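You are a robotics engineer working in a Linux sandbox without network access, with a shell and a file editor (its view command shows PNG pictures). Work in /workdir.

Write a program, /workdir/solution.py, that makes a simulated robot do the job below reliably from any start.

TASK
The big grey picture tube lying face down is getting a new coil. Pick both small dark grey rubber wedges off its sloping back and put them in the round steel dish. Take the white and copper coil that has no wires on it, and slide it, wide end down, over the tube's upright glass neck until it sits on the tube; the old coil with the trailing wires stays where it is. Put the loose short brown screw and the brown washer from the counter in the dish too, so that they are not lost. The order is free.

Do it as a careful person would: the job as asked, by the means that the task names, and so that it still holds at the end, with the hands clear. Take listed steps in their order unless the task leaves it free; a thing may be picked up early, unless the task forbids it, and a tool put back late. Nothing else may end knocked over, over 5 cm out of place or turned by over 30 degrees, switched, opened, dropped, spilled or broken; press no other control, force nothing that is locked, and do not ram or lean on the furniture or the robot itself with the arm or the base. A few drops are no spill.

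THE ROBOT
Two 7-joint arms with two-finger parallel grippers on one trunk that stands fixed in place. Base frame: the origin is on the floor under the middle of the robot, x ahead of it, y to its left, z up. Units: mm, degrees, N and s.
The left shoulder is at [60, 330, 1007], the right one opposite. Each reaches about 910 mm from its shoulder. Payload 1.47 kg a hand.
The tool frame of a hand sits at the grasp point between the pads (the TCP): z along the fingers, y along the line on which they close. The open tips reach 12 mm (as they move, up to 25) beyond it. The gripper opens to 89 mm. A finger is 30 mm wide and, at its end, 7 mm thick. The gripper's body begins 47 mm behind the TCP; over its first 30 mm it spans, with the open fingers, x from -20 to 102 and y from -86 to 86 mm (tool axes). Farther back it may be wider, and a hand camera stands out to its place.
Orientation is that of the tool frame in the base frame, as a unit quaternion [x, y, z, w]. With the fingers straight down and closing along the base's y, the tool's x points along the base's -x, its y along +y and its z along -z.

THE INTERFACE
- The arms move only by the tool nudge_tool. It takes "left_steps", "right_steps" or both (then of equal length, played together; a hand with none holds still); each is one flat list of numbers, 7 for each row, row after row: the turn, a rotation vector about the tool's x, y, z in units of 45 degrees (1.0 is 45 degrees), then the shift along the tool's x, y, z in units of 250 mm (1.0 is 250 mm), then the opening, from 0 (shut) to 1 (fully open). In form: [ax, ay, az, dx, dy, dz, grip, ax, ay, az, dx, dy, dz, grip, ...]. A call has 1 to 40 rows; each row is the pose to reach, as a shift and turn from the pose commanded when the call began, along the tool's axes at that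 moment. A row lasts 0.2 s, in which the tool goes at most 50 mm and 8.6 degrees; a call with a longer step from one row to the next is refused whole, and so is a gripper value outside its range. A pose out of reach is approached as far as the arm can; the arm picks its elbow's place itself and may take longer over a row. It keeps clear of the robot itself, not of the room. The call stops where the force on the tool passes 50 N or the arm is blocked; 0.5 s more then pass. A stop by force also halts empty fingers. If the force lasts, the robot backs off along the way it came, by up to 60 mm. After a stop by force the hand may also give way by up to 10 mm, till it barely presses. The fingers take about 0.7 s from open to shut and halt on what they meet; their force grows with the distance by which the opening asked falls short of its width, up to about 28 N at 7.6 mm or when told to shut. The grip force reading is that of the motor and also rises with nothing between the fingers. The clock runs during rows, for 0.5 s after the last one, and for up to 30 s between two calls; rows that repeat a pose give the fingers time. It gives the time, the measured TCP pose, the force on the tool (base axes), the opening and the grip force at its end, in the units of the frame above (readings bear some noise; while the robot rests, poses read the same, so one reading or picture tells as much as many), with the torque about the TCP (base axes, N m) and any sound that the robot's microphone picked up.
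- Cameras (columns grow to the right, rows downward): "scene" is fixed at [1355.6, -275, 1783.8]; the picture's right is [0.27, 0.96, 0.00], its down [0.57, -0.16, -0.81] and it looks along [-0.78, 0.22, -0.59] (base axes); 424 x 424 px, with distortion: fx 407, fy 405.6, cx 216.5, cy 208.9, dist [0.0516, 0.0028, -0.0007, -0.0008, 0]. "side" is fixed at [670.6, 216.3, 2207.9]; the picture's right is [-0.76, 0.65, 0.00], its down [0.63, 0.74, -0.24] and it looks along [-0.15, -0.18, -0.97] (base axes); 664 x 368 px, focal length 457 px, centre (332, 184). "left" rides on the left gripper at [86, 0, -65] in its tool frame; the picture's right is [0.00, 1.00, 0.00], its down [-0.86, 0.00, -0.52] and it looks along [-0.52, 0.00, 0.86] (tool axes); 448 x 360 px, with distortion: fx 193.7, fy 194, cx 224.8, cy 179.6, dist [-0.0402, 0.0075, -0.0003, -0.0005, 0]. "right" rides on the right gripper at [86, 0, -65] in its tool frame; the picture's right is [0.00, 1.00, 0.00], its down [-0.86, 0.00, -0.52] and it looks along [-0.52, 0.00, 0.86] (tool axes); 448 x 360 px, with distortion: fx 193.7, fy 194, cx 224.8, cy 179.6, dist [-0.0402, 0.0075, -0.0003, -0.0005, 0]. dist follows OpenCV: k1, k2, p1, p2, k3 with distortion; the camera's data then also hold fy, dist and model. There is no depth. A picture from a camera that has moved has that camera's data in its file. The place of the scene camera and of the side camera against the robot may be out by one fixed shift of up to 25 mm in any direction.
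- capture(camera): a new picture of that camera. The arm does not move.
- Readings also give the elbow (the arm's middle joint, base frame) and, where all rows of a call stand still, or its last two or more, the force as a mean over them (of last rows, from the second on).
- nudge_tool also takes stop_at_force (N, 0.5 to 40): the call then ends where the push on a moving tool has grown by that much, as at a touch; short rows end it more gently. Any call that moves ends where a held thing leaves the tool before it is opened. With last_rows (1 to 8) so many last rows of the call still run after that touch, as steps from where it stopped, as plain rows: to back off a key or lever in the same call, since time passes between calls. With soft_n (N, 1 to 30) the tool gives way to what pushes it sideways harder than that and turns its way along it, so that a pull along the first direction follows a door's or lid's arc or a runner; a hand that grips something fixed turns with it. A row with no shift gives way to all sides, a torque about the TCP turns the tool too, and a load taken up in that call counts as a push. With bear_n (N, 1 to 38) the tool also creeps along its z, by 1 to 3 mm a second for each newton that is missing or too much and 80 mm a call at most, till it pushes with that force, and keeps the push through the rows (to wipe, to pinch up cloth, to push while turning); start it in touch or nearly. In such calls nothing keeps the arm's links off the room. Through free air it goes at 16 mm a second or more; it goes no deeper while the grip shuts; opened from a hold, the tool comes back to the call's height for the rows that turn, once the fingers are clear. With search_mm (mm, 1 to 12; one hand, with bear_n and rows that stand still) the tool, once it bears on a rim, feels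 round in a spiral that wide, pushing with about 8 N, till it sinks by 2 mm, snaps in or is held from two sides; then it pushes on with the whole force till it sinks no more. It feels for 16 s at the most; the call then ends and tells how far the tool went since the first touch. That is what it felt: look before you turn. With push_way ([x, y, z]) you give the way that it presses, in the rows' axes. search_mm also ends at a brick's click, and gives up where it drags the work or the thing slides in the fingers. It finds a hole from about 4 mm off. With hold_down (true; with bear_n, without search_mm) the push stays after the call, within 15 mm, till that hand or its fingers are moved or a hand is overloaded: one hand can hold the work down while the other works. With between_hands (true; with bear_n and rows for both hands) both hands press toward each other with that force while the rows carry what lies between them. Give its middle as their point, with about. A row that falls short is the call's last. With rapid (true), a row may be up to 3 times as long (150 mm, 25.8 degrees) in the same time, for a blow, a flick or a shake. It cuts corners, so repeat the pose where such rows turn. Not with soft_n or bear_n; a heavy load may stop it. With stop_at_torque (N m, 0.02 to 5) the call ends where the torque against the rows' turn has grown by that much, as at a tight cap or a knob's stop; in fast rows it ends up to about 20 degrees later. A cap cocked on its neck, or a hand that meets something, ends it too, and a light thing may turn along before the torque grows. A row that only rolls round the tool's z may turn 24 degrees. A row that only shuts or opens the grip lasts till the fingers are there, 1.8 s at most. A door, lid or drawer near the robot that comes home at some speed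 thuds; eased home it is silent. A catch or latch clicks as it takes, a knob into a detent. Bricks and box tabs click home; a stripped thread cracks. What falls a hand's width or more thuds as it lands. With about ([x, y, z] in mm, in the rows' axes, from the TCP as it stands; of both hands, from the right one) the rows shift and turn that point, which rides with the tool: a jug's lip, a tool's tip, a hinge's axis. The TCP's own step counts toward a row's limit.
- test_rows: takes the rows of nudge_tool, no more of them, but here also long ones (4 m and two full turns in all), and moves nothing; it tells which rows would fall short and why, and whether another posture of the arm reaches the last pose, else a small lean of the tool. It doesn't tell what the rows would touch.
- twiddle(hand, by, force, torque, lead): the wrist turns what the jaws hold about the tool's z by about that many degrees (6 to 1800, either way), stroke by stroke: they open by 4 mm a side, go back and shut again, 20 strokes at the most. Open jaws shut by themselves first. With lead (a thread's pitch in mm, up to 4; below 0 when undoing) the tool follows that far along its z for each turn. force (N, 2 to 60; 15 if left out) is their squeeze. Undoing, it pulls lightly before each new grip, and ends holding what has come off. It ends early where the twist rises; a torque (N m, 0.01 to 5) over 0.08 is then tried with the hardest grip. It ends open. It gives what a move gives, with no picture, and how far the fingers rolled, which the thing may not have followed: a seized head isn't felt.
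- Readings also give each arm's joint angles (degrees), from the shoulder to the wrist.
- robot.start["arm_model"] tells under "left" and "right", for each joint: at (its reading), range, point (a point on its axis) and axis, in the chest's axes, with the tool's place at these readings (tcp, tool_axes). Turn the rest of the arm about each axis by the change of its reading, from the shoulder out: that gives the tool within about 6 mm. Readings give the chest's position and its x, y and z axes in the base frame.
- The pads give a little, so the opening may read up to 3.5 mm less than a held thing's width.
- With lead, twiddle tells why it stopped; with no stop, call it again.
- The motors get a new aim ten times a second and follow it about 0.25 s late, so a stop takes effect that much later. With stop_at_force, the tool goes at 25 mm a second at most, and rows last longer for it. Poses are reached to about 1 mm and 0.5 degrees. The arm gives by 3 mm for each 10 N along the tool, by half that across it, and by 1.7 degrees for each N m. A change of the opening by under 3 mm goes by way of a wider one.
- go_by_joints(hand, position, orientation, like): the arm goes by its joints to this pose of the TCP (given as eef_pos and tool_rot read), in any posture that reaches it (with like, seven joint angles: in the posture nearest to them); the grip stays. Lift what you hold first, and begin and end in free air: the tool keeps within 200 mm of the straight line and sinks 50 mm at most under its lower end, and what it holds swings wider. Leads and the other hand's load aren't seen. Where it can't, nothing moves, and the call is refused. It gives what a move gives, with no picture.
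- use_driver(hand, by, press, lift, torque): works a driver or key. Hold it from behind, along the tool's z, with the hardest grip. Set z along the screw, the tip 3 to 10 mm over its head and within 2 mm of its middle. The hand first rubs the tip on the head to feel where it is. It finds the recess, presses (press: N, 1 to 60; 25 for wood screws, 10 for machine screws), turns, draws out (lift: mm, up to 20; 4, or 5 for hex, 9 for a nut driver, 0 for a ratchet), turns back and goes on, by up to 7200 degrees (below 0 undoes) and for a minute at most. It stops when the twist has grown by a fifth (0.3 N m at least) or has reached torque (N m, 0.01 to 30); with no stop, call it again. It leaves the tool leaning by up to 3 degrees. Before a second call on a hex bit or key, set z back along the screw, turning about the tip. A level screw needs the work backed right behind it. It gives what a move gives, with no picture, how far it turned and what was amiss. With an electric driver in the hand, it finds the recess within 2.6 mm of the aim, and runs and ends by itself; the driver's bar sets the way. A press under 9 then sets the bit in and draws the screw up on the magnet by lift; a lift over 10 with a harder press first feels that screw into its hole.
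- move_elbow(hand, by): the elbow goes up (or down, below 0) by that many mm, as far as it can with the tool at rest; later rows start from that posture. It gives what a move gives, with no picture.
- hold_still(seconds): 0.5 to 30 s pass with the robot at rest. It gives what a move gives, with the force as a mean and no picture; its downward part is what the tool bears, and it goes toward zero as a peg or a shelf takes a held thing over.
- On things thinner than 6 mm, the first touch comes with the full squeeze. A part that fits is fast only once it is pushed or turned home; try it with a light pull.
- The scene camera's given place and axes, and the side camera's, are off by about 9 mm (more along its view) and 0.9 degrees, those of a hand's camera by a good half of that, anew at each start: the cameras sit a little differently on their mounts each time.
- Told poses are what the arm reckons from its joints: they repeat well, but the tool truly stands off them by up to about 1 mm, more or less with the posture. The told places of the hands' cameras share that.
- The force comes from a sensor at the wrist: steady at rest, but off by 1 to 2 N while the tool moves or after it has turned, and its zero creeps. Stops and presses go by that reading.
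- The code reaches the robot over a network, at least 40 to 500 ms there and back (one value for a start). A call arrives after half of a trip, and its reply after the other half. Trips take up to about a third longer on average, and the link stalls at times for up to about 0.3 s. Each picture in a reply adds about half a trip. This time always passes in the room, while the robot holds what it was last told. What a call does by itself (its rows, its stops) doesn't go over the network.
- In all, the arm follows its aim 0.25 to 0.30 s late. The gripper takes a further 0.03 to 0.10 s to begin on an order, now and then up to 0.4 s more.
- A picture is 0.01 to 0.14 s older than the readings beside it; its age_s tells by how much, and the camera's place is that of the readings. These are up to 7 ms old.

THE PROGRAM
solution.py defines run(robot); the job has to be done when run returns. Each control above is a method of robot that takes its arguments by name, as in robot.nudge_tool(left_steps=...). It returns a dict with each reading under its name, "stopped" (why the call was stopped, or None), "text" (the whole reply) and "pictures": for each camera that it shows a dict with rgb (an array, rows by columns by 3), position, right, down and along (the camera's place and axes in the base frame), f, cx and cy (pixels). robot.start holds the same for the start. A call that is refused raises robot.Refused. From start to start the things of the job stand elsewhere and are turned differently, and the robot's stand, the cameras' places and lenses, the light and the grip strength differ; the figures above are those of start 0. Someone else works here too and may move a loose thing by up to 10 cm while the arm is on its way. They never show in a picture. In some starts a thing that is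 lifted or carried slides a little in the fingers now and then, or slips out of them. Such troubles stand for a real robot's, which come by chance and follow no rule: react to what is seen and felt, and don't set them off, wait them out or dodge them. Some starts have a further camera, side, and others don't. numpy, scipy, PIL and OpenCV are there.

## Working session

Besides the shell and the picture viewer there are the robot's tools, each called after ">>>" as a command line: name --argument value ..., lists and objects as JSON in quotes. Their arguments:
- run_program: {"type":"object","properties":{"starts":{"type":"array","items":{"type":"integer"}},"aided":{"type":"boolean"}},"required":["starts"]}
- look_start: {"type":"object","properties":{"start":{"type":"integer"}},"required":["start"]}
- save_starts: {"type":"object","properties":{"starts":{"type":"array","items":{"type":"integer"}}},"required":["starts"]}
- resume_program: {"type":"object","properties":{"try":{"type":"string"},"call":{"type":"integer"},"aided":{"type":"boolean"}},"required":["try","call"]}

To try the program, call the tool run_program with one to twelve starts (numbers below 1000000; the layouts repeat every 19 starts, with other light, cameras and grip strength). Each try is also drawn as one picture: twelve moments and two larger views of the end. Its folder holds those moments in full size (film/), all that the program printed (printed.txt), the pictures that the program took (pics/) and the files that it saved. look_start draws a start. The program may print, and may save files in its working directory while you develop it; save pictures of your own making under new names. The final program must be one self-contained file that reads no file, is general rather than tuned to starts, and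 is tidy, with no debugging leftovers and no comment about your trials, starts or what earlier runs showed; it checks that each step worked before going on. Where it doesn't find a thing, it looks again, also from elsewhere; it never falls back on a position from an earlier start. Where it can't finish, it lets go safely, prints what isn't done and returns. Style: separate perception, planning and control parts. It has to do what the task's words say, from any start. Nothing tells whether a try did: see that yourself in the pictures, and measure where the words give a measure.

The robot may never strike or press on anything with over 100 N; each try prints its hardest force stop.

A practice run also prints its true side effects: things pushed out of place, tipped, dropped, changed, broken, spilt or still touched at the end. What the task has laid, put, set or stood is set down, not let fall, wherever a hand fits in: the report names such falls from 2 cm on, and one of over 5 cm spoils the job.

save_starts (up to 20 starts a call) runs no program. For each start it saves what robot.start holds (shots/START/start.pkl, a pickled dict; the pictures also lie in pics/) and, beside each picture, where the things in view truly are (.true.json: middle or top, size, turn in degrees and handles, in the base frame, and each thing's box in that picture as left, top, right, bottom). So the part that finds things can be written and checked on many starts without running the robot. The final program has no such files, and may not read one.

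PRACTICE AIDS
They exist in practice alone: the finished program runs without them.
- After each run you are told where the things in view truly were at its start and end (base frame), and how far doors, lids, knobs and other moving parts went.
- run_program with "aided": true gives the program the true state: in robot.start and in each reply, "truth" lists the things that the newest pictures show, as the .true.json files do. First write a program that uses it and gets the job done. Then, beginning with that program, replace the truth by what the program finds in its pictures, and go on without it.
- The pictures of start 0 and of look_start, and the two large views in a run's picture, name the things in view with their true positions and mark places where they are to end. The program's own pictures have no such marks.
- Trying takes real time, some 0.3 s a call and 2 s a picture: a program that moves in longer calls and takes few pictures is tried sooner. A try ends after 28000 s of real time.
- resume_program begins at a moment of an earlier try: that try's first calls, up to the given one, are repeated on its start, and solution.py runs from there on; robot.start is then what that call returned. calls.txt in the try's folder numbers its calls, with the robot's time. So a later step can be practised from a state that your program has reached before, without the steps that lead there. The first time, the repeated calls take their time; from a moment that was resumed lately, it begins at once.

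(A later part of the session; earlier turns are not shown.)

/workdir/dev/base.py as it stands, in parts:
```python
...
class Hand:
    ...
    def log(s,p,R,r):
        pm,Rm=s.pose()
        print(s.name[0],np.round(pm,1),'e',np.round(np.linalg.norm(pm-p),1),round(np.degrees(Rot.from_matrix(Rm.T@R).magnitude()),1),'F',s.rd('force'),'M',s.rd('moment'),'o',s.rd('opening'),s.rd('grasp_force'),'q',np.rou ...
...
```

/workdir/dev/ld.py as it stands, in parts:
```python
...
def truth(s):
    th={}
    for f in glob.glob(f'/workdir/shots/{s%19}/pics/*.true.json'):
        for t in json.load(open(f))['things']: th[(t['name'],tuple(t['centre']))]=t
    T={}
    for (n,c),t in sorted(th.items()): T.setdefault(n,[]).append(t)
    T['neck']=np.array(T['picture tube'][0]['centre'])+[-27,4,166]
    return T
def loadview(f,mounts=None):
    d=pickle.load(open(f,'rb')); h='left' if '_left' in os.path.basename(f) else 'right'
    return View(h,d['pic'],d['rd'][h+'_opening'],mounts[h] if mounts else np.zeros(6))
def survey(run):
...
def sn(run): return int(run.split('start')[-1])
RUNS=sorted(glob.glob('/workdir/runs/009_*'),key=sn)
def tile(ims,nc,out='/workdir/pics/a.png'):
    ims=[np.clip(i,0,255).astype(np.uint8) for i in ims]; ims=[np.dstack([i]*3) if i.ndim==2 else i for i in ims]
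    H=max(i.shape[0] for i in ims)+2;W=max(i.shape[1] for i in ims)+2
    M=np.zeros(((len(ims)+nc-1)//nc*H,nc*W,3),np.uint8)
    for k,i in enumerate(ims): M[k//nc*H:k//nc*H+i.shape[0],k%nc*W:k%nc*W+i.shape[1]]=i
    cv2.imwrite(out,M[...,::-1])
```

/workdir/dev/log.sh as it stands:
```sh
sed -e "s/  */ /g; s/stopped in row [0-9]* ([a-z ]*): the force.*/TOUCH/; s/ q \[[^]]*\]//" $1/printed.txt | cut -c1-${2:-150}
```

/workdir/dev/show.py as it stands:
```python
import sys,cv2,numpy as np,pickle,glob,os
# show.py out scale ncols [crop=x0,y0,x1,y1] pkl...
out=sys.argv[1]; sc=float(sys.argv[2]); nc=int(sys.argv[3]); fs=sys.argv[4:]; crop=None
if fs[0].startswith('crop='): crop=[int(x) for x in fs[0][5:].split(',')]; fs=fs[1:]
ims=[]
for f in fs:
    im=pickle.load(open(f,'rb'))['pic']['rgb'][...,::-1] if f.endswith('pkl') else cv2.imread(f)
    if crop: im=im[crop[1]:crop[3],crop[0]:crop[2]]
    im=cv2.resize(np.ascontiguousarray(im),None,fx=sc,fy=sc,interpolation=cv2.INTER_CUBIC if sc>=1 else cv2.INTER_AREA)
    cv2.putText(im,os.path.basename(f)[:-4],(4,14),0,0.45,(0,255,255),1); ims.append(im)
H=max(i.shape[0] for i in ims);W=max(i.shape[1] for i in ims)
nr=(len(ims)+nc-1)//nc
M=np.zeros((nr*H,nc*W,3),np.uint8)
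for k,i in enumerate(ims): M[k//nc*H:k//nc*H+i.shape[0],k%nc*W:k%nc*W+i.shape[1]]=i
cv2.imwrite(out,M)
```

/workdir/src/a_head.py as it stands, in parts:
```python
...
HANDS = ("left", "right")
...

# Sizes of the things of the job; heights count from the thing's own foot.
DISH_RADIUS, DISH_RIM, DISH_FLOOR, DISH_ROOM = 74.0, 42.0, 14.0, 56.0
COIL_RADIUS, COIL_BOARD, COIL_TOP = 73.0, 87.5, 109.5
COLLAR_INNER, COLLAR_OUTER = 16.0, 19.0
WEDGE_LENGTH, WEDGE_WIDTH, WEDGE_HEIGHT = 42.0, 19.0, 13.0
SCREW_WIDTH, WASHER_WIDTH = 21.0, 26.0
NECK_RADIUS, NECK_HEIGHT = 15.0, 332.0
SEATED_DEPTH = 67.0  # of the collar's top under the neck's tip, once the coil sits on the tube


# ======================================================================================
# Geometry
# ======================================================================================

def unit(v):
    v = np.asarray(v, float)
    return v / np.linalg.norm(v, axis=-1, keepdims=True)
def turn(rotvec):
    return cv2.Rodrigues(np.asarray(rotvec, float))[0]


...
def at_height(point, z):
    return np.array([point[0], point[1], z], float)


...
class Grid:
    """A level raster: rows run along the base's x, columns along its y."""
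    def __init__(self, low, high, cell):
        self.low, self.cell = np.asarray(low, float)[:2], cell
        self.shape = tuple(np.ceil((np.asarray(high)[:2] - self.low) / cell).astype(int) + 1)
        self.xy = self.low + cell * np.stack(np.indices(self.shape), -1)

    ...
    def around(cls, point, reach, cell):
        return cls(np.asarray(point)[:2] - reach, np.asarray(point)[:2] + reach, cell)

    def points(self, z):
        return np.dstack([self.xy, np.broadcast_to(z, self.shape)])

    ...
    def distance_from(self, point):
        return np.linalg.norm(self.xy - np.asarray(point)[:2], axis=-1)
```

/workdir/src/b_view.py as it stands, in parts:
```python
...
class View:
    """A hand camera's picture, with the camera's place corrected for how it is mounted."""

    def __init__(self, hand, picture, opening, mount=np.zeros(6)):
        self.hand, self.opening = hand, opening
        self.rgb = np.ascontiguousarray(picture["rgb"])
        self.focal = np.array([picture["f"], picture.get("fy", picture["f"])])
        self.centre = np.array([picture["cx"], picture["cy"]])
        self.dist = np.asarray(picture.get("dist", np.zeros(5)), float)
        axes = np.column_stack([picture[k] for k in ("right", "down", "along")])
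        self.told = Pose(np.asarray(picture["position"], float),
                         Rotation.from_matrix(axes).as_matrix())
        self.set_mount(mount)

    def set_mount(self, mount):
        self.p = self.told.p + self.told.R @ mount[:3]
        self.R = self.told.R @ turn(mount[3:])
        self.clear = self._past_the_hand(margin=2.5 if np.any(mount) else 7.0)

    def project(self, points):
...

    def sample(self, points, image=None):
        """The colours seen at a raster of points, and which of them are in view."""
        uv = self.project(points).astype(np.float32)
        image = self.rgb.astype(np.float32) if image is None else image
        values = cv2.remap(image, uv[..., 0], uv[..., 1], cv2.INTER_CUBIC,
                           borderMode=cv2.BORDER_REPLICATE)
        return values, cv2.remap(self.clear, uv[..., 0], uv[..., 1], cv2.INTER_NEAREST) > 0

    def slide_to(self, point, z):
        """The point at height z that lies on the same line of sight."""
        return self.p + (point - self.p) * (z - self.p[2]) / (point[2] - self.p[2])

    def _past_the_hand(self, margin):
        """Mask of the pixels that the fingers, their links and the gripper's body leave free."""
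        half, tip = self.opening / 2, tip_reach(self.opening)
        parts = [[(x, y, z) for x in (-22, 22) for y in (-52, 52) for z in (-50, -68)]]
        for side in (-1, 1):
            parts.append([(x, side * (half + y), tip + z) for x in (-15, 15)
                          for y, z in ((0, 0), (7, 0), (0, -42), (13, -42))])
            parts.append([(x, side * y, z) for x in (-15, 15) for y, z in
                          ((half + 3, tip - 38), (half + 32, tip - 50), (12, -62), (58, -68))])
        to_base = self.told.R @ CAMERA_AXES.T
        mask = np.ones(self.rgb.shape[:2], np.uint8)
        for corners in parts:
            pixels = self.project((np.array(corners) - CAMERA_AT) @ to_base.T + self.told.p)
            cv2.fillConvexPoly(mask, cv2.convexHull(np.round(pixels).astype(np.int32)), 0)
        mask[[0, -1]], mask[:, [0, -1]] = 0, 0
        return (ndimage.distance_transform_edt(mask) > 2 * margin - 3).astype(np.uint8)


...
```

View /workdir/pics/a.png

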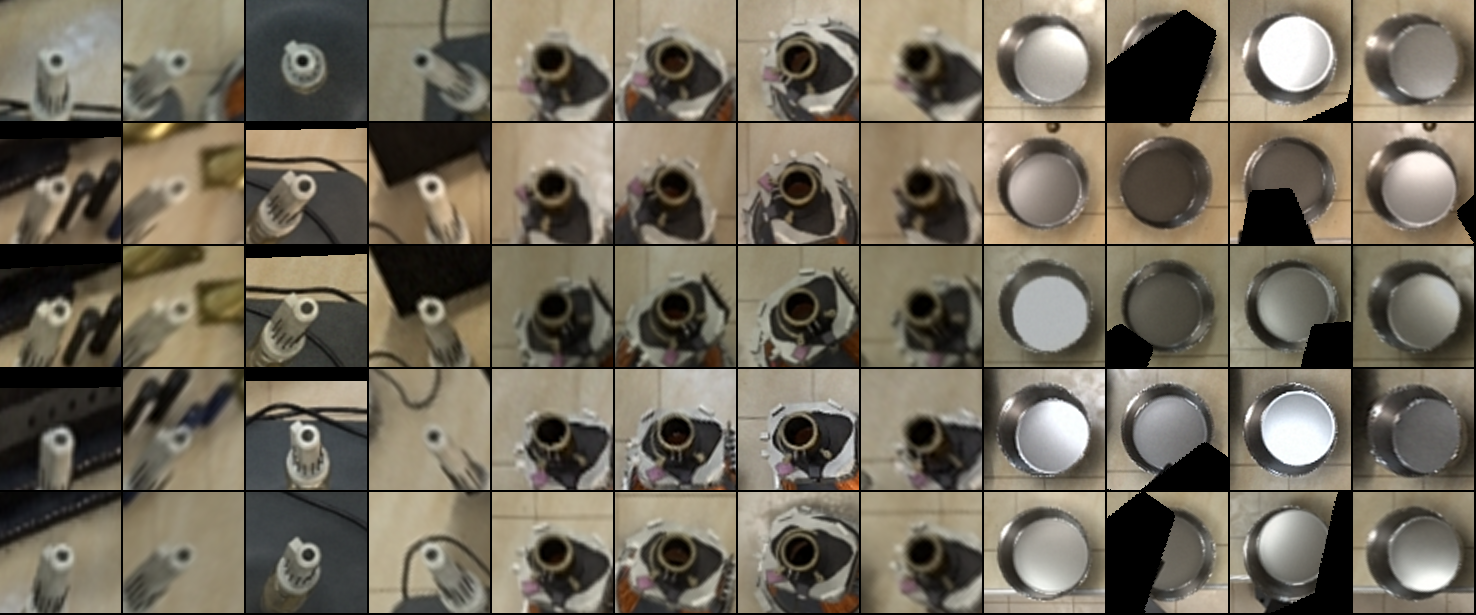

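```bash
cd /workdir && ls runs/003_start0/*.pkl runs/005_start15/*.pkl runs/006_start15/*.pkl runs/008_start15/*.pkl | xargs -n1 basename | tr '\n' ' '; cat dev/e4.py; sh dev/log.sh runs/008_start15 170 | tail -50
```

```text
snap00_left_survey.pkl snap01_left_neck.pkl snap02_left_neck.pkl snap03_left_necktop.pkl snap04_left_wedge.pkl snap05_left_wedge.pkl snap06_right_screw.pkl snap07_right_washer.pkl snap08_right_grip46.pkl snap09_right_grip56.pkl snap10_right_grip66.pkl snap11_right_grip76.pkl snap12_right_grip88.pkl snap13_left_x.pkl snap00_left_hand.pkl snap01_left_hand.pkl snap02_right_.pkl snap03_right_.pkl snap04_right_washer.pkl snap05_right_washer.pkl snap06_right_touch.pkl snap07_right_held.pkl snap08_right_lifted.pkl snap09_right_placed.pkl snap10_right_.pkl snap11_right_screw.pkl snap12_right_screw.pkl snap13_right_touch.pkl snap14_right_held.pkl snap15_right_lifted.pkl snap16_right_placed.pkl snap00_right_.pkl snap01_right_w.pkl snap02_right_w.pkl snap03_right_wheld.pkl snap04_right_wlift.pkl snap05_right_wplaced.pkl snap06_left_w.pkl snap07_left_w.pkl snap08_left_wheld.pkl snap09_left_wlift.pkl snap10_left_wplaced.pkl snap11_left_y.pkl snap12_left_y.pkl snap13_left_yheld.pkl snap14_left_ylift.pkl snap15_right_ylift.pkl snap16_left_yover.pkl snap17_scene_yover.pkl snap18_left_yz1330.pkl snap19_left_yz1300.pkl snap20_left_yz1280.pkl snap21_left_yz1265.pkl snap22_left_yz1250.pkl snap23_left_yz1230.pkl snap24_scene_yon.pkl snap00_right_pre.pkl snap01_right_held.pkl snap02_right_lift.pkl snap03_right_down.pkl snap04_right_ring.pkl snap05_right_collar.pkl snap06_right_ring.pkl snap07_right_collar.pkl snap08_right_ring.pkl snap09_right_collar.pkl snap10_right_ring.pkl snap11_right_collar.pkl snap12_right_ring.pkl snap13_right_collar.pkl snap14_right_ring.pkl snap15_right_collar.pkl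 snap16_right_ring.pkl snap17_right_collar.pkl snap18_right_ring.pkl snap19_right_collar.pkl snap20_right_ring.pkl snap21_right_collar.pkl snap22_right_ring.pkl snap23_right_collar.pkl snap24_right_ring.pkl snap25_right_collar.pkl snap26_right_ring.pkl snap27_right_collar.pkl snap28_left_pre.pkl snap29_left_held.pkl snap30_left_lift.pkl snap31_left_over.pkl snap32_left_in.pkl snap33_left_z1260.pkl snap34_left_z1240.pkl snap35_left_z1220.pkl snap36_left_open.pkl snap37_left_away.pkl snap38_left_side.pkl def hd(az): return np.array([np.cos(np.radians(az)),np.sin(np.radians(az)),0])
def yk(b,cam,H,tag):
    r=b.call('capture',camera=cam)
    pickle.dump({'pic':r['pictures'][cam],'rd':{k:v for k,v in b.last.items() if k not in('pictures','text')}},open(f'snap{b.n:02d}_{cam}_{tag}.pkl','wb')); b.n+=1
    t=[t for t in r['truth'] if t['name']=='spare yoke'][0]
    p,R=H.pose(); d=np.array(t['centre'])-p; y=R[:,1]; h=np.cross([0,0,1],y)
    az=np.degrees(np.arctan2(h[1],h[0]))
    print('Y',tag,t['centre'],'rel yaw',round((t['yaw']-az)%360),'tilt',t['tilt'],'along',round(d@h,1),'across',round(d@y,1),'dz',round(d[2],1),'open',H.rd('opening'),'F',H.rd('force'),'M',H.rd('moment'))
    return np.array(t['centre'])*[1,1,0]
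def run(robot):
    b=Bot(robot); R=b.Rt;L=b.L
    home(b)
    c=np.array([721,-106,0.]); h=hd(19)
    R.move(c+[0,0,1100]-h*40,tool_R(19,50,0),grip=72/89,quiet=True)
    c=yk(b,'right',R,'pre')
    R.move(c+[0,0,1045]-h*5,quiet=True)
    R.move(c+[0,0,1000]-h*5,stop_at_force=4,step=3)
    R.move(R.p+[0,0,3.5],quiet=True); R.jaws(0); yk(b,'right',R,'held')
    R.move(R.p+[0,0,60],step=15,quiet=True); yk(b,'right',R,'lift')
    R.move([620,-280,1085],step=20,quiet=True); R.move([620,-280,1035],quiet=True)
    R.move([620,-280,1015],stop_at_force=4,step=3); R.jaws(72); R.move(R.p+[0,0,60],quiet=True)
    c=yk(b,'right',R,'down')
    for az in range(-90,90,15):
        zs=[]
        for w in (43,50,62,74):
            R.move(c+[0,0,1036],tool_R(az,0,0),grip=w/89,quiet=True,hold=1)
            R.move(c+[0,0,995],stop_at_force=4,step=3,quiet=True); zs.append(round(float(R.p[2]-ext(w)),1))
            R.move(c+[0,0,1036] if w<74 else R.p+[0,0,6],quiet=True)
        print('az',az,'heights',zs); R.jaws(0)
        c=yk(b,'right',R,'ring'); R.jaws(74)
        R.move(c+[0,0,1026],quiet=True); R.jaws(0)
        c=yk(b,'right',R,'collar'); R.jaws(50); R.move(c+[0,0,1036],quiet=True)
    R.move(R.p+[0,0,100],quiet=True); R.move([400,-400,1300],tool_R(0,45,0),quiet=True)
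    h=hd(-47)
    L.move([500,0,1250],tool_R(-47,55,0),quiet=True)
    L.move(c+[0,0,1100]-h*40,tool_R(-47,55,0),grip=72/89,quiet=True)
    c=yk(b,'left',L,'pre')
    L.move(c+[0,0,1045]-h*5,quiet=True)
    L.move(c+[0,0,1000]-h*5,stop_at_force=4,step=3)
    L.move(L.p+[0,0,3.5],quiet=True); L.jaws(0); yk(b,'left',L,'held')
    L.move(L.p+[0,0,60],step=15,quiet=True); yk(b,'left',L,'lift')
    L.move([540,-120,1250],step=25,quiet=True)
    L.move([600,50,1375],tool_R(-8,55,0),step=25,quiet=True); L.move([655,250,1375],step=25,quiet=True)
    c=yk(b,'left',L,'over')
    L.move(L.p+np.array([660,250,0])-c+[2,2.5,-95],step=15,quiet=True)
    c=yk(b,'left',L,'in')
    for z in [1260,1240,1220,1200,1180,1160,1140]:
        r=L.move([L.p[0],L.p[1],z],stop_at_force=8,soft_n=2,step=4)
        yk(b,'left',L,'z%d'%z)
        if r['stopped']: print(r['text']); break
    L.jaws(74); yk(b,'left',L,'open')
    L.move(L.p-L.R[:,2]*80,quiet=True); yk(b,'left',L,'away')
    L.move(L.p+[-60,0,-40],tool_R(-8,95,0),quiet=True); yk(b,'left',L,'side')
Y ring [627.0, -260.0, 955.0] rel yaw 274 tilt 0 along -0.3 across -0.7 dz -56.1 open 54.5 F [-0.3 0.2 -0.2] M [-0.26 0.01 -0.06]
Y collar [626.0, -256.0, 955.0] rel yaw 274 tilt 0 along -0.2 across -3.6 dz -71.0 open 46.8 F [ 0. -0.8 0. ] M [-0.21 0.01 -0.08]
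az 30 heights [1007.8, 1007.5, 987.4, 987.9]
Y ring [626.0, -256.0, 955.0] rel yaw 259 tilt 0 along -0.1 across 0.5 dz -56.0 open 54.5 F [-0.3 -0.1 0.8] M [0.35 0.31 0.1 ]
Y collar [624.0, -252.0, 955.0] rel yaw 259 tilt 0 along 0.4 across -4.5 dz -71.2 open 46.3 F [ 0.4 -0.4 0.3] M [ 0.01 -0.05 -0.04]
az 45 heights [1007.7, 1006.3, 987.5, 987.6]
Y ring [623.0, -251.0, 955.0] rel yaw 245 tilt 0 along -0.0 across -1.9 dz -56.6 open 57.3 F [0. 0. 2.6] M [ 0.15 0.16 -0.06]
Y collar [620.0, -249.0, 955.0] rel yaw 245 tilt 0 along -0.5 across -3.5 dz -71.1 open 45.6 F [ 1.1 -1.3 -0.2] M [-0.2 -0.17 -0.04]
az 60 heights [1007.4, 999.4, 999.0, 987.4]
Y ring [618.0, -247.0, 955.0] rel yaw 230 tilt 0 along 0.8 across -2.9 dz -56.1 open 60.1 F [-2. -0.4 2.6] M [-0.11 -0.28 -0.07]
Y collar [617.0, -250.0, 955.0] rel yaw 222 tilt 0 along -3.6 across 0.8 dz -71.7 open 36.4 F [-0.4 -0.2 3.1] M [ 0.05 0.28 -0.08]
az 75 heights [999.6, 999.2, 999.4, 987.4]
Y ring [614.0, -250.0, 955.0] rel yaw 207 tilt 0 along -0.5 across -3.1 dz -56.8 open 60.1 F [-1. 0.1 2.3] M [-0.18 -0.34 -0.02]
Y collar [614.0, -250.0, 955.0] rel yaw 207 tilt 0 along 0.4 across 0.5 dz -70.9 open 37.2 F [-2.1 0.1 1.8] M [-0.13 -0.11 -0.04]
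Y pre [614.0, -250.0, 955.0] rel yaw 329 tilt 0 along 39.8 across 0.0 dz -146.2 open 72.0 F [0.7 0.1 1.5] M [0.3 0.26 0.03]
l [ 610.4 -246.3 1009.9] e 9.9 0.5 F [-0.1 -0.4 0.9] M [ 0.03 -0.02 0.05] o 72.0 0.3 TOUCH
Y held [616.0, -248.0, 955.0] rel yaw 329 tilt 0 along 4.6 across -3.2 dz -58.3 open 56.8 F [-0.8 1.2 0.4] M [-0.16 0.17 -0.06]
Y lift [617.0, -249.0, 1014.0] rel yaw 329 tilt 1 along 5.8 across -3.3 dz -58.2 open 56.8 F [-0.4 -0.1 -4.6] M [0.02 0. 0.05]
Y over [661.0, 252.0, 1316.0] rel yaw 330 tilt 1 along 6.2 across -4.0 dz -59.3 open 56.8 F [ 1.2 -0.2 -4.7] M [0. 0.11 0.02]
Y in [661.0, 252.0, 1221.0] rel yaw 330 tilt 1 along 6.0 across -3.2 dz -58.8 open 56.8 F [ 1.4 0.1 -4.5] M [ 0. 0.17 -0.03]
l [ 655.2 249.3 1259.6] e 0.9 0.2 F [-0.2 0. -4.5] M [-0.02 0.03 0.02] o 56.8 27.8 
Y z1260 [662.0, 252.0, 1201.0] rel yaw 330 tilt 1 along 6.4 across -3.7 dz -58.6 open 56.8 F [-0.2 0. -4.5] M [-0.02 0.03 0.02]
l [ 655.5 249.9 1239.4] e 0.9 0.4 F [-0.2 0.3 -4.1] M [-0.04 0.1 -0.04] o 56.8 27.9 
Y z1240 [662.0, 253.0, 1181.0] rel yaw 330 tilt 1 along 6.0 across -3.6 dz -58.4 open 56.8 F [-0.2 0.3 -4.1] M [-0.04 0.1 -0.04]
l [ 654.4 249.9 1228.4] e 8.5 0.5 F [-0.8 0.2 -2.3] M [-0.03 -0.02 0. ] o 56.8 26.6 TOUCH
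Y z1220 [660.0, 252.0, 1170.0] rel yaw 330 tilt 1 along 5.3 across -3.1 dz -58.4 open 56.8 F [-0.8 0.2 -2.3] M [-0.03 -0.02 0. ]
t: 360.4
left_eef_pos: [654.4, 249.9, 1228.4]
left_tool_rot: [0.883, -0.06, 0.464, 0.034]
left_force: [-0.8, 0.2, -2.3]
left_moment: [-0.03, -0.02, 0.0]
left_opening: 56.8
left_grasp_force: 26.6
left_joint angles: [14.6, -9.8, -6.6, 112.4, -1.6, 21.9, 1.0]
left_elbow: [62.8, 334.9, 1305.2]
right_eef_pos: [400.5, -399.9, 1302.1]
right_tool_rot: [0.924, 0.0, 0.382, 0.0]
right_force: [-0.2, 0.5, 0.3]
right_moment: [0.02, 0.01, -0.09]
right_opening: 49.6
right_grasp_force: 0.1
right_joint angles: [-40.1, -47.5, 8.1, 117.3, 29.9, 71.3, -32.2]
right_elbow: [-74.0, -208.0, 1243.0]
left joints allow a turn about the tool's z of: [210.0, -180.0]
chest position: [-0.0, 0.1, 1007.0]
chest axes: [[1.0, 0.0, 0.0], [0.0, 1.0, 0.0], [0.0, 0.0, 1.0]]
TOUCH
Y open [660.0, 250.0, 1110.0] rel yaw 332 tilt 1 along 5.5 across -1.5 dz -118.6 open 74.3 F [ 0.2 -0.3 -0.1] M [ 0.03 -0.01 0.04]
Y away [660.0, 250.0, 1110.0] rel yaw 332 tilt 1 along 71.1 across -1.6 dz -164.1 open 74.3 F [ 0. -0.3 0.1] M [0.03 0.01 0.04]
Y side [660.0, 250.0, 1110.0] rel yaw 332 tilt 1 along 130.4 across -8.7 dz -123.9 open 74.3 F [-0.5 1.3 1.6] M [ 0.03 0.27 -0.14]
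```

```bash
cd /workdir && R=runs/008_start15; python3 dev/show.py pics/a.png 0.9 4 $R/snap28* $R/snap29* $R/snap31* $R/snap32* $R/snap33* $R/snap34* $R/snap36* $R/snap37*
```

```text
(no output)
```

View /workdir/pics/a.png

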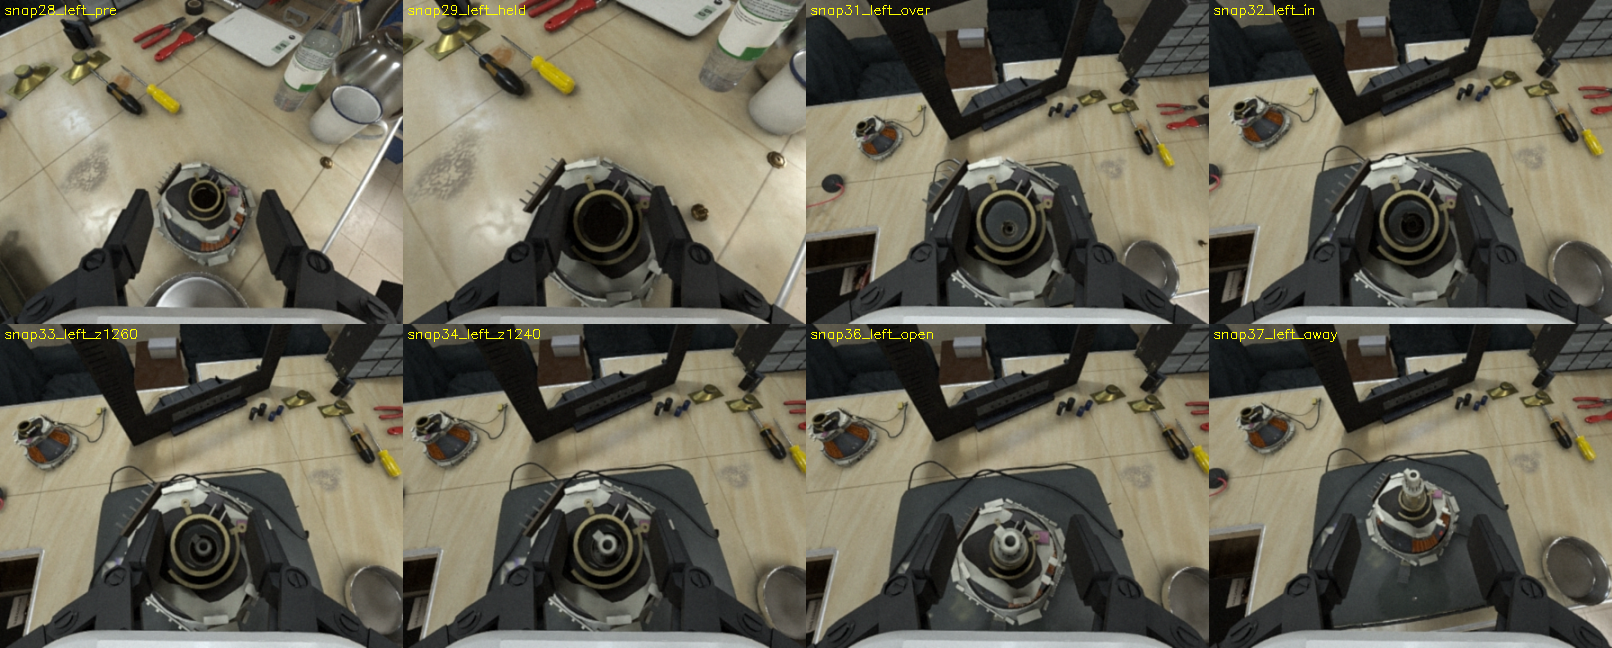

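```bash
cd /workdir && cat > dev/t7.py <<'E'
exec(open('/workdir/dev/ld.py').read())
Q=[]
for run in RUNS:
    V,m,P=survey(run); T=truth(sn(run))
    d=P-[T['neck'][0],T['neck'][1],900]
    Q.append(d[(d[:,0]>-200)&(d[:,0]<250)&(abs(d[:,1])<255)&(d[:,2]>30)&(d[:,2]<340)])
Q=np.concatenate(Q); r=np.hypot(Q[:,0],Q[:,1])
for a in range(0,330,15):
    k=(r>=a)&(r<a+15)
    if k.sum()>2: print(a,k.sum(),np.round(np.percentile(Q[k,2],[10,50,90])))
# dense plane sweep over all runs pooled
g=Grid((-220,-270),(270,270),6.0); zs=np.arange(40,260,4.0)
C=np.zeros((len(zs),)+g.shape)
for run in RUNS:
    V,m,P=survey(run); T=truth(sn(run))
    f=Grid(g.low+T['neck'][:2],g.low+T['neck'][:2]+(np.array(g.shape)-1)*6,2.0)
    L=[]
    for v in V:
        l=np.log(v.rgb.astype(np.float32).mean(2)+8); l=cv2.GaussianBlur(l,(0,0),0.8)-cv2.GaussianBlur(l,(0,0),3); L.append(l/np.sqrt(cv2.GaussianBlur(l*l,(0,0),4)+0.01**2))
    for i,z in enumerate(zs):
        S=[V[k].sample(f.points(900+z),L[k]) for k in (0,2,4,6,3)]
        A=np.array([c*ok for c,ok in S]); c=A.sum(0)**2-(A**2).sum(0)
        C[i]+=cv2.resize(cv2.GaussianBlur(c,(0,0),4),g.shape[::-1])
Z=zs[ndimage.gaussian_filter(C,(0.7,1,1)).argmax(0)]
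print('   ',np.round(g.xy[0,::4,1]).astype(int))
for i in range(0,g.shape[0],4): print('%4d'%g.xy[i,0,0],' '.join('%3d'%z for z in Z[i,::4]))
E
python3 -W ignore dev/t7.py
```

```text
0 7 [241. 311. 320.]
75 76 [143. 155. 158.]
90 86 [139. 141. 151.]
105 112 [137. 139. 143.]
120 75 [128. 133. 135.]
135 275 [115. 127. 131.]
150 169 [118. 124. 127.]
165 141 [113. 119. 121.]
180 116 [ 74. 109. 113.]
195 12 [48. 78. 98.]
210 29 [ 61.  72. 105.]
225 67 [66. 74. 81.]
240 32 [53. 68. 78.]
255 63 [52. 65. 74.]
270 35 [41. 57. 71.]
285 6 [36. 49. 60.]
    [-270 -246 -222 -198 -174 -150 -126 -102  -78  -54  -30   -6   18   42
   66   90  114  138  162  186  210  234  258]
-220  48  52  56 212 180 172 176 172 152 120 120 112  76  84  84  96  56 244 216 216 216 180 232
-196  40  40  44  56  60  60  64  64  64  64  64  64  68  68  68  68  64  64  64  64  56  40 232
-172 128  48  52  56  60  60  64  64  68  72  72  64  72  72  72  72  64  64  64  64  56  56  40
-148  40  56  56  60  80 200 100 104 112 112 112 116 116 116 108 104 100 100  92  84  72  64  52
-124  40  56  60  52  76 104 108 112 120 124 128 132 116 128 124 120 116 112  80  92  80  68  64
-100  40  56  60 128 108 116 120 128 132 132 140 140 152 152 132 128 124 112 108  96  84  80  76
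 -76  44  56  60 152 108 124 124 128 140 140 144 144 156 156 140 140 132 128 120 108  92  84  80
 -52  48  52  60 156 112 124 132 144 152 144 144 152 152 172 144 140 132 128 120 108  96  84  80
 -28 144  56  92 160 116 124 132 144 156 152 140 136 172 160 148 144 136 132 120 108  96  84  76
  -4  48  60  92 104 112 128 132 144 156 148 172 236 236 136 152 144 140 132 120 108 100  76 164
  20  52  60  96 108 116 124 132 144 152 156 132 204  88 160 152 140 136 128 124 112 104  72  68
  44  56  56  56 116 120 124 132 140 140 152 152 136 136 156 148 140 136 128 124 116 144  68  64
  68  44  56  56 248 120 124 128 128 188 140 144 140 144 144 140  44 132 128 124 116  76  68  64
  92  40  60  64 100 112 124 124 128 128 128 140 132 116 104 128 132 128 124 120 244  76  68  60
 116  40  56  64  96 108 116 124 124 124 124 124 116  80 144 128 124 120 120 120 160  76  68  60
 140  40  60  64  84 100  96 252  68 116 116 116 116 132 132 112 112 112 108 104  96  76  68  56
 164  44  60  68  72  76  80  80  80  80  84 104 100  92 108 100  92  52  84  80  76  68  64  52
 188  40  48  60  64  68  72  72  72  76  76  76  80  80  80  84  72  68  68  64  60  68  60  40
 212 148  80  84  56  60  60  60  60  60  60  60  64  68  68  68  56  64  68  88  80  72  68 112
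 236 116 116  76  92  84  40  40  40  40  40  44  44  48 136 132 124 108  64  72  72  68 136 136
 260 104 104  88  84  80  80  60  52 168 164 156 148 132 124 116 108  88  60  60  56  56 136 132
```

```bash
cd /workdir
R=runs/005_start15; python3 dev/show.py pics/a.png 0.9 4 $R/snap02* $R/snap04* $R/snap05* $R/snap08* $R/snap11* $R/snap12* $R/snap15* $R/snap16* runs/006_start15/snap0[1245]* runs/006_start15/snap0[679]* runs/006_start15/snap10*
```

```text
(no output)
```

View /workdir/pics/a.png

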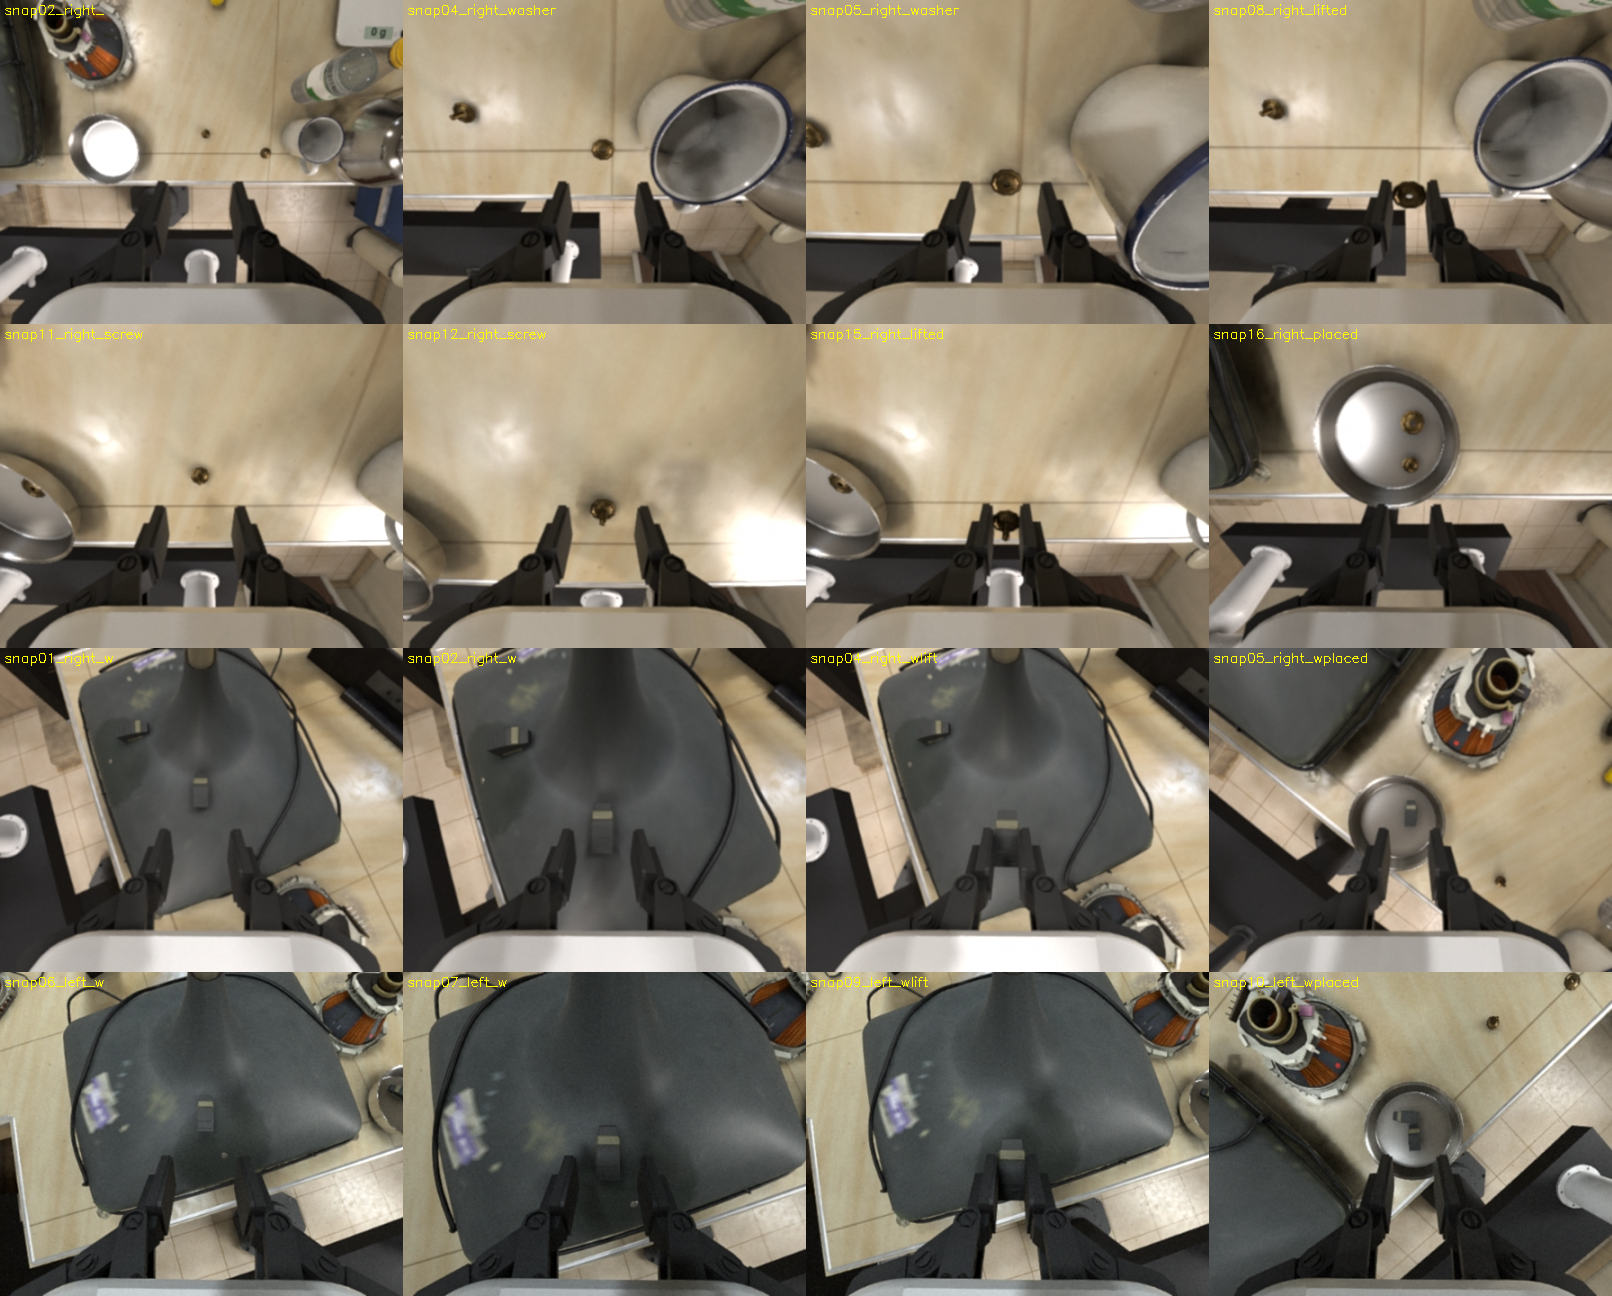

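```bash
cd /workdir && python3 - <<'E'
import re
s=open('src/a_head.py').read()
old=s[s.index('# Sizes of the things'):s.index('# =====')]
new='''# Sizes of the things of the job; heights count from the thing's own foot.
DISH_RADIUS, DISH_RIM, DISH_FLOOR, DISH_ROOM = 74.0, 42.0, 14.0, 56.0
COIL_RADIUS, COIL_BOARD, COIL_TOP = 73.0, 87.5, 109.5
WEDGE_LENGTH, WEDGE_WIDTH, WEDGE_HEIGHT, WEDGE_BAND = 42.0, 19.0, 13.0, 11.0
NECK_HEIGHT = 332.0
SEATED_DEPTH = 67.0  # of the collar's top under the neck's tip, once the coil sits on the tube
TUBE_PROFILE = np.array([(0, NECK_HEIGHT), (15, NECK_HEIGHT), (16, 240), (30, 200), (50, 170),
                         (70, 152), (90, 143), (150, 124), (200, 104), (245, 78), (300, 50)]).T

# Round marks as concentric edges: radius, and weight of a step from dark to bright outward.
NECK_TIP = ((3.0, 1.0), (6.5, -0.5))
COLLAR = ((15.0, 1.0), (18.5, -0.7))
DISH_EDGE = ((DISH_RADIUS, 1.0),)


'''
open('src/a_head.py','w').write(s.replace(old,new))
s=open('src/b_view.py').read()
s=s.replace('''    def __init__(self, hand, picture, opening, mount=np.zeros(6)):''','''    def __init__(self, hand, picture, opening):''')
s=s.replace('''        self.set_mount(mount)

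    def set_mount(self, mount):
        self.p = self.told.p + self.told.R @ mount[:3]
        self.R = self.told.R @ turn(mount[3:])
        self.clear = self._past_the_hand(margin=2.5 if np.any(mount) else 7.0)
''','''        self.set_mount(np.zeros(6))
        self.set_tint(np.ones(3))

    def set_mount(self, mount):
        self.p = self.told.p + self.told.R @ mount[:3]
        self.R = self.told.R @ turn(mount[3:])
        self.clear = self._past_the_hand(margin=4.0 if np.any(mount) else 11.0)

    def set_tint(self, tint):
        """Log brightness, and log colour ratios (red to green, yellow to blue) against the tint."""
        r, g, b = np.log(self.rgb / np.asarray(tint) + 8.0).transpose(2, 0, 1)
        self.tones = np.dstack([(r + g) / 2, r - g, (r + g) / 2 - b]).astype(np.float32)
''')
s=s.replace('''    def sample(self, points, image=None):
        """The colours seen at a raster of points, and which of them are in view."""
        uv = self.project(points).astype(np.float32)
        image = self.rgb.astype(np.float32) if image is None else image
''','''    def sample(self, points, image=None):
        """The tones seen at a raster of points, and which of the points are in view."""
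        uv = self.project(points).astype(np.float32)
        image = self.tones if image is None else image
''')
s=s.replace("> 2 * margin - 3)","> margin)")
open('src/b_view.py','w').write(s)
s=open('dev/ld.py').read()
s=s.replace("""    return View(h,d['pic'],d['rd'][h+'_opening'],mounts[h] if mounts else np.zeros(6))""","""    v=View(h,d['pic'],d['rd'][h+'_opening']); v.rd=d['rd']
    if mounts: v.set_mount(mounts[h])
    return v""")
open('dev/ld.py','w').write(s)
E
cat > src/c_find.py <<'E'


def counter_height(points):
    """The counter is the level on which most features within arm's height lie."""
    z = points[(points[:, 2] > 500) & (points[:, 2] < 1200), 2]
    level = z[np.argmax((np.abs(z[:, None] - z) < 3.0).sum(1))]
    return float(np.median(z[np.abs(z - level) < 5.0]))


def counter_tint(views, points):
    """The colour that the counter, the commonest bright surface, has in one camera."""
    colours = np.concatenate([c[seen] for c, seen in
                              (v.sample(points, v.rgb.astype(np.float32)) for v in views)])
    bright = colours[colours.sum(1) > np.median(colours.sum(1))]
    return np.median(bright / bright.mean(1, keepdims=True), axis=0)


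def blur(image, sigma):
    return cv2.GaussianBlur(np.asarray(image, np.float32), (0, 0), sigma)


def disc(radius):
    size = 2 * int(round(radius)) + 1
    return cv2.getStructuringElement(cv2.MORPH_ELLIPSE, (size, size))


def bare_pixels(view):
    """Where a picture has the counter's colour, in light or in shade."""
    light, red, yellow = blur(view.tones, 0.8).transpose(2, 0, 1)
    hue = (np.abs(red) < 0.06) & (np.abs(yellow) < 0.13)
    level = np.percentile(light[hue], 70) if hue.any() else 0.0
    return (hue & (light > level - 0.8)).astype(np.float32)


def mosaic(views, points):
    """The median of the tones that the views show at a raster of points; NaN where none does."""
    layers = []
    for view in views:
        bare = bare_pixels(view) > 0
        level = np.percentile(view.tones[bare, 0], 70) if bare.any() else view.tones[..., 0].max()
        tones, seen = view.sample(points)
        layers.append(np.where(seen[..., None], tones - [level, 0, 0], np.nan))
    layers = np.sort(layers, axis=0)
    count = np.maximum(np.isfinite(layers).sum(0, keepdims=True), 1)
    middle = [np.take_along_axis(layers, k, 0)[0] for k in ((count - 1) // 2, count // 2)]
    return (middle[0] + middle[1]) / 2


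def blobs(mask, grid):
    """The cells of each connected patch of a mask, as places, largest patch first."""
    labels, count = ndimage.label(mask)
    return sorted((grid.xy[labels == k] for k in range(1, count + 1)), key=len, reverse=True)


def edge_field(views, grid, z, faint=0.04):
    """Brightness steps at height z as complex numbers of size up to 1, averaged over the views.

    Returns the steps with their sense, and squared (so that either sense counts alike).
    """
    points = grid.points(z)
    signed, either, weights = 0.0, 0.0, 0.0
    for view in views:
        light, seen = view.sample(points, view.tones[..., 0])
        pixel = np.linalg.norm(points.mean((0, 1)) - view.p) / view.focal[0]
        along_x, along_y = np.gradient(blur(light, max(0.7, 0.4 * pixel / grid.cell)))
        step = (along_x + 1j * along_y) * max(1.0, pixel / grid.cell)
        step = step / np.hypot(np.abs(step), faint)
        weight = seen / pixel
        signed, either, weights = signed + weight * step, either + weight * step ** 2, weights + weight
    weights = np.maximum(weights, 0.5 * np.max(weights) + 1e-9)
    return signed / weights, either / weights


def correlate(field_, kernel):
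    return sum(cv2.filter2D(part(field_).astype(np.float32), -1, part(kernel).astype(np.float32),
                            borderType=cv2.BORDER_CONSTANT) for part in (np.real, np.imag))


def offsets(reach, cell):
    """Complex offsets x + iy of the cells of a kernel."""
    line = cell * np.arange(-np.ceil(reach / cell), np.ceil(reach / cell) + 1)
    return line[:, None] + 1j * line


def peak(score, grid):
    """The place of the highest score, finer than a cell, and that score."""
    index = np.array(np.unravel_index(np.argmax(score), score.shape))
    padded, shift = np.pad(score, 1, mode="edge"), []
    for step in np.eye(2, dtype=int):
        low, top, high = (padded[tuple(index + 1 + k * step)] for k in (-1, 0, 1))
        shift.append(0.5 * (high - low) / max(2 * top - low - high, 1e-9))
    return grid.place(index + shift), float(score.max())


def find_round(views, edges, grid, z, allowed=True):
    """The centre of the level round mark at height z that the views show best, and how well."""
    at = offsets(edges[-1][0] + 2 * grid.cell, grid.cell)
    kernel = 0.0
    for radius, weight in edges:
        ring = np.exp(-0.5 * ((np.abs(at) - radius) / (0.7 * grid.cell)) ** 2)
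        kernel = kernel + weight * ring / ring.sum() * np.exp(1j * np.angle(at))
    kernel /= sum(abs(weight) for _, weight in edges)
    place, score = peak(correlate(edge_field(views, grid, z)[0], kernel) * allowed, grid)
    return at_height(place, z), score


def fit_round(views, edges, guess, reach, rise, cell):
    """Like find_round, within reach of a guess and up to rise over or under it."""
    best = []
    for z in guess[2] + np.arange(-rise, rise + 0.1, 1.5):
        centre = np.mean([view.slide_to(guess, z) for view in views], axis=0)
        grid = Grid.around(centre, reach + edges[-1][0] + 3 * cell, cell)
        best.append(find_round(views, edges, grid, z, grid.distance_from(centre) < reach))
    return max(best, key=lambda found: found[1])
E
cat > dev/t8.py <<'E'
exec(open('/workdir/dev/ld.py').read())
import time
ims=[]
for run in RUNS:
    V,m,P=survey(run); T=truth(sn(run)); t0=time.time()
    z=counter_height(P)
    g=Grid((380,-750),(1100,700),3.0)
    for h in HANDS:
        t=counter_tint([v for v in V if v.hand==h],g.points(z))
        for v in V:
            if v.hand==h: v.set_tint(t)
    M=mosaic(V,g.points(z+50))
    dark=cv2.morphologyEx(((M[...,0]<-0.35)&(M[...,2]<-0.12)).astype(np.uint8),cv2.MORPH_CLOSE,disc(5))
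    dark=cv2.morphologyEx(dark,cv2.MORPH_OPEN,disc(25))
    c=blobs(dark,g)[0].mean(0)
    n,sn_=fit_round(V,NECK_TIP,at_height(c,z+NECK_HEIGHT),40,0,1.0)
    n2,sn2=fit_round(V,NECK_TIP,n,5,6,0.5)
    M1=mosaic(V,g.points(z+30))
    cu=blur((M1[...,1]>0.25)&(M1[...,0]<0),8)
    pc,sc=peak(cu,g)
    k,sk=fit_round(V,COLLAR,at_height(pc,z+COIL_TOP),50,0,1.5)
    k2,sk2=fit_round(V,COLLAR,k,5,6,1)
    d,sd=find_round(V,DISH_EDGE,g,z+DISH_RIM,g.distance_from(k)>100)
    _,sd2=find_round(V,DISH_EDGE,g,z+DISH_RIM,(g.distance_from(k)>100)&(g.distance_from(d)>30))
    r=lambda a:np.round(a,1)
    print(sn(run),'z',r(z),'tube',r(c-T['neck'][:2]),'neck',r(n-T['neck']),r(n2-T['neck']),'%.2f %.2f'%(sn_,sn2),'| cu',r(pc-T['spare yoke'][0]['centre'][:2]),'%.2f'%sc,r(k2-T['spare yoke'][0]['centre']-[0,0,54.5]),'%.2f %.2f'%(sk,sk2),'| dish',r(d[:2]-T['steel parts dish'][0]['centre'][:2]),'%.2f %.2f'%(sd,sd2),'t %.1f'%(time.time()-t0))
    if len(ims)<9:
        M0=mosaic(V,g.points(z))
        votes=sum(c*ok for c,ok in (v.sample(g.points(z),bare_pixels(v)) for v in V))
        ims+=[np.dstack([dark*255,cu*255,dark*0])[::-1,::-1],np.nan_to_num(M0*[100,300,300]+[200,128,128])[::-1,::-1],votes[::-1,::-1]*60]
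tile(ims,3)
E
python3 -W ignore dev/t8.py
```

```text
1 z 902.3 tube [ 7.2 10.7] neck [-1.4  2.3  2.3] [-0.8  2.3  0.8] 0.68 0.87 | cu [ 116.1 -373.2] 0.54 [  67.6 -359.3    5.3] 0.13 0.16 | dish [-1.   0.9] 0.50 0.41 t 0.9
2 z 901.9 tube [9.6 4.9] neck [-0.3 -1.7  1.9] [ 0.4 -1.5  0.4] 0.49 0.78 | cu [ 232.4 -289. ] 0.55 [ 184.  -296.     4.9] 0.12 0.15 | dish [ 212.8 -128.1] 0.48 0.42 t 0.8
3 z 899.2 tube [18.2  5.6] neck [-1.1  0.3 -0.8] [ 0.2 -0.5 -2.3] 0.81 0.92 | cu [208.5 916.5] 0.90 [198.9 859.1   5.2] 0.26 0.58 | dish [-2.7 -0.9] 0.70 0.41 t 0.8
5 z 900.1 tube [10.   6.9] neck [-2.   0.8  0.1] [-0.8  0.3 -1.4] 0.48 0.84 | cu [ 155.3 -417.5] 0.55 [ 1.192e+02 -4.173e+02  1.000e-01] 0.13 0.15 | dish [2.7 1.4] 0.45 0.31 t 0.8
7 z 900.4 tube [13.   1.1] neck [-2.   0.2  0.4] [-0.5 -0.5 -1.1] 0.67 0.94 | cu [225.5 865.5] 0.87 [215.8 809.    3.4] 0.23 0.58 | dish [ 1.  -2.5] 0.57 0.35 t 0.8
8 z 899.5 tube [10.8  4.1] neck [-1.2  0.2 -0.5] [ 0.3 -0.2 -2. ] 0.71 0.83 | cu [ 349.5 -265.1] 0.69 [ 369.5 -227.3   -3.5] 0.21 0.23 | dish [-2.6 -3.7] 0.57 0.39 t 0.8
11 z 900.7 tube [13.2  8.3] neck [-4.6 -0.3  0.7] [-1.6  0.1 -2.3] 0.46 0.91 | cu [ 230.5 -366.4] 0.71 [ 255.3 -334.5   -2.3] 0.14 0.27 | dish [-3.8 -2.7] 0.52 0.36 t 0.7
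12 z 900.4 tube [12.5  5.4] neck [-2.9  1.8  0.4] [-1.4  1.1 -1.1] 0.56 0.87 | cu [ 210.5 -393. ] 0.75 [ 224.  -347.4    4.9] 0.23 0.25 | dish [ 1.9 -0.4] 0.54 0.33 t 0.7
14 z 902.5 tube [8.2 2.8] neck [-3.4 -0.4  2.5] [-0.8 -0.4 -0.5] 0.49 0.90 | cu [ 186.2 -366.1] 0.56 [ 153.5 -393.5   -0.5] 0.12 0.13 | dish [-1.6 -2.3] 0.55 0.39 t 0.7
17 z 900.2 tube [8.1 4.4] neck [-2.8 -0.8  0.2] [-1.9 -1.3 -1.3] 0.45 0.84 | cu [  95.3 -337.1] 0.55 [  50.9 -340.3   -2.8] 0.12 0.16 | dish [-0.1 -2.2] 0.45 0.36 t 0.7
```

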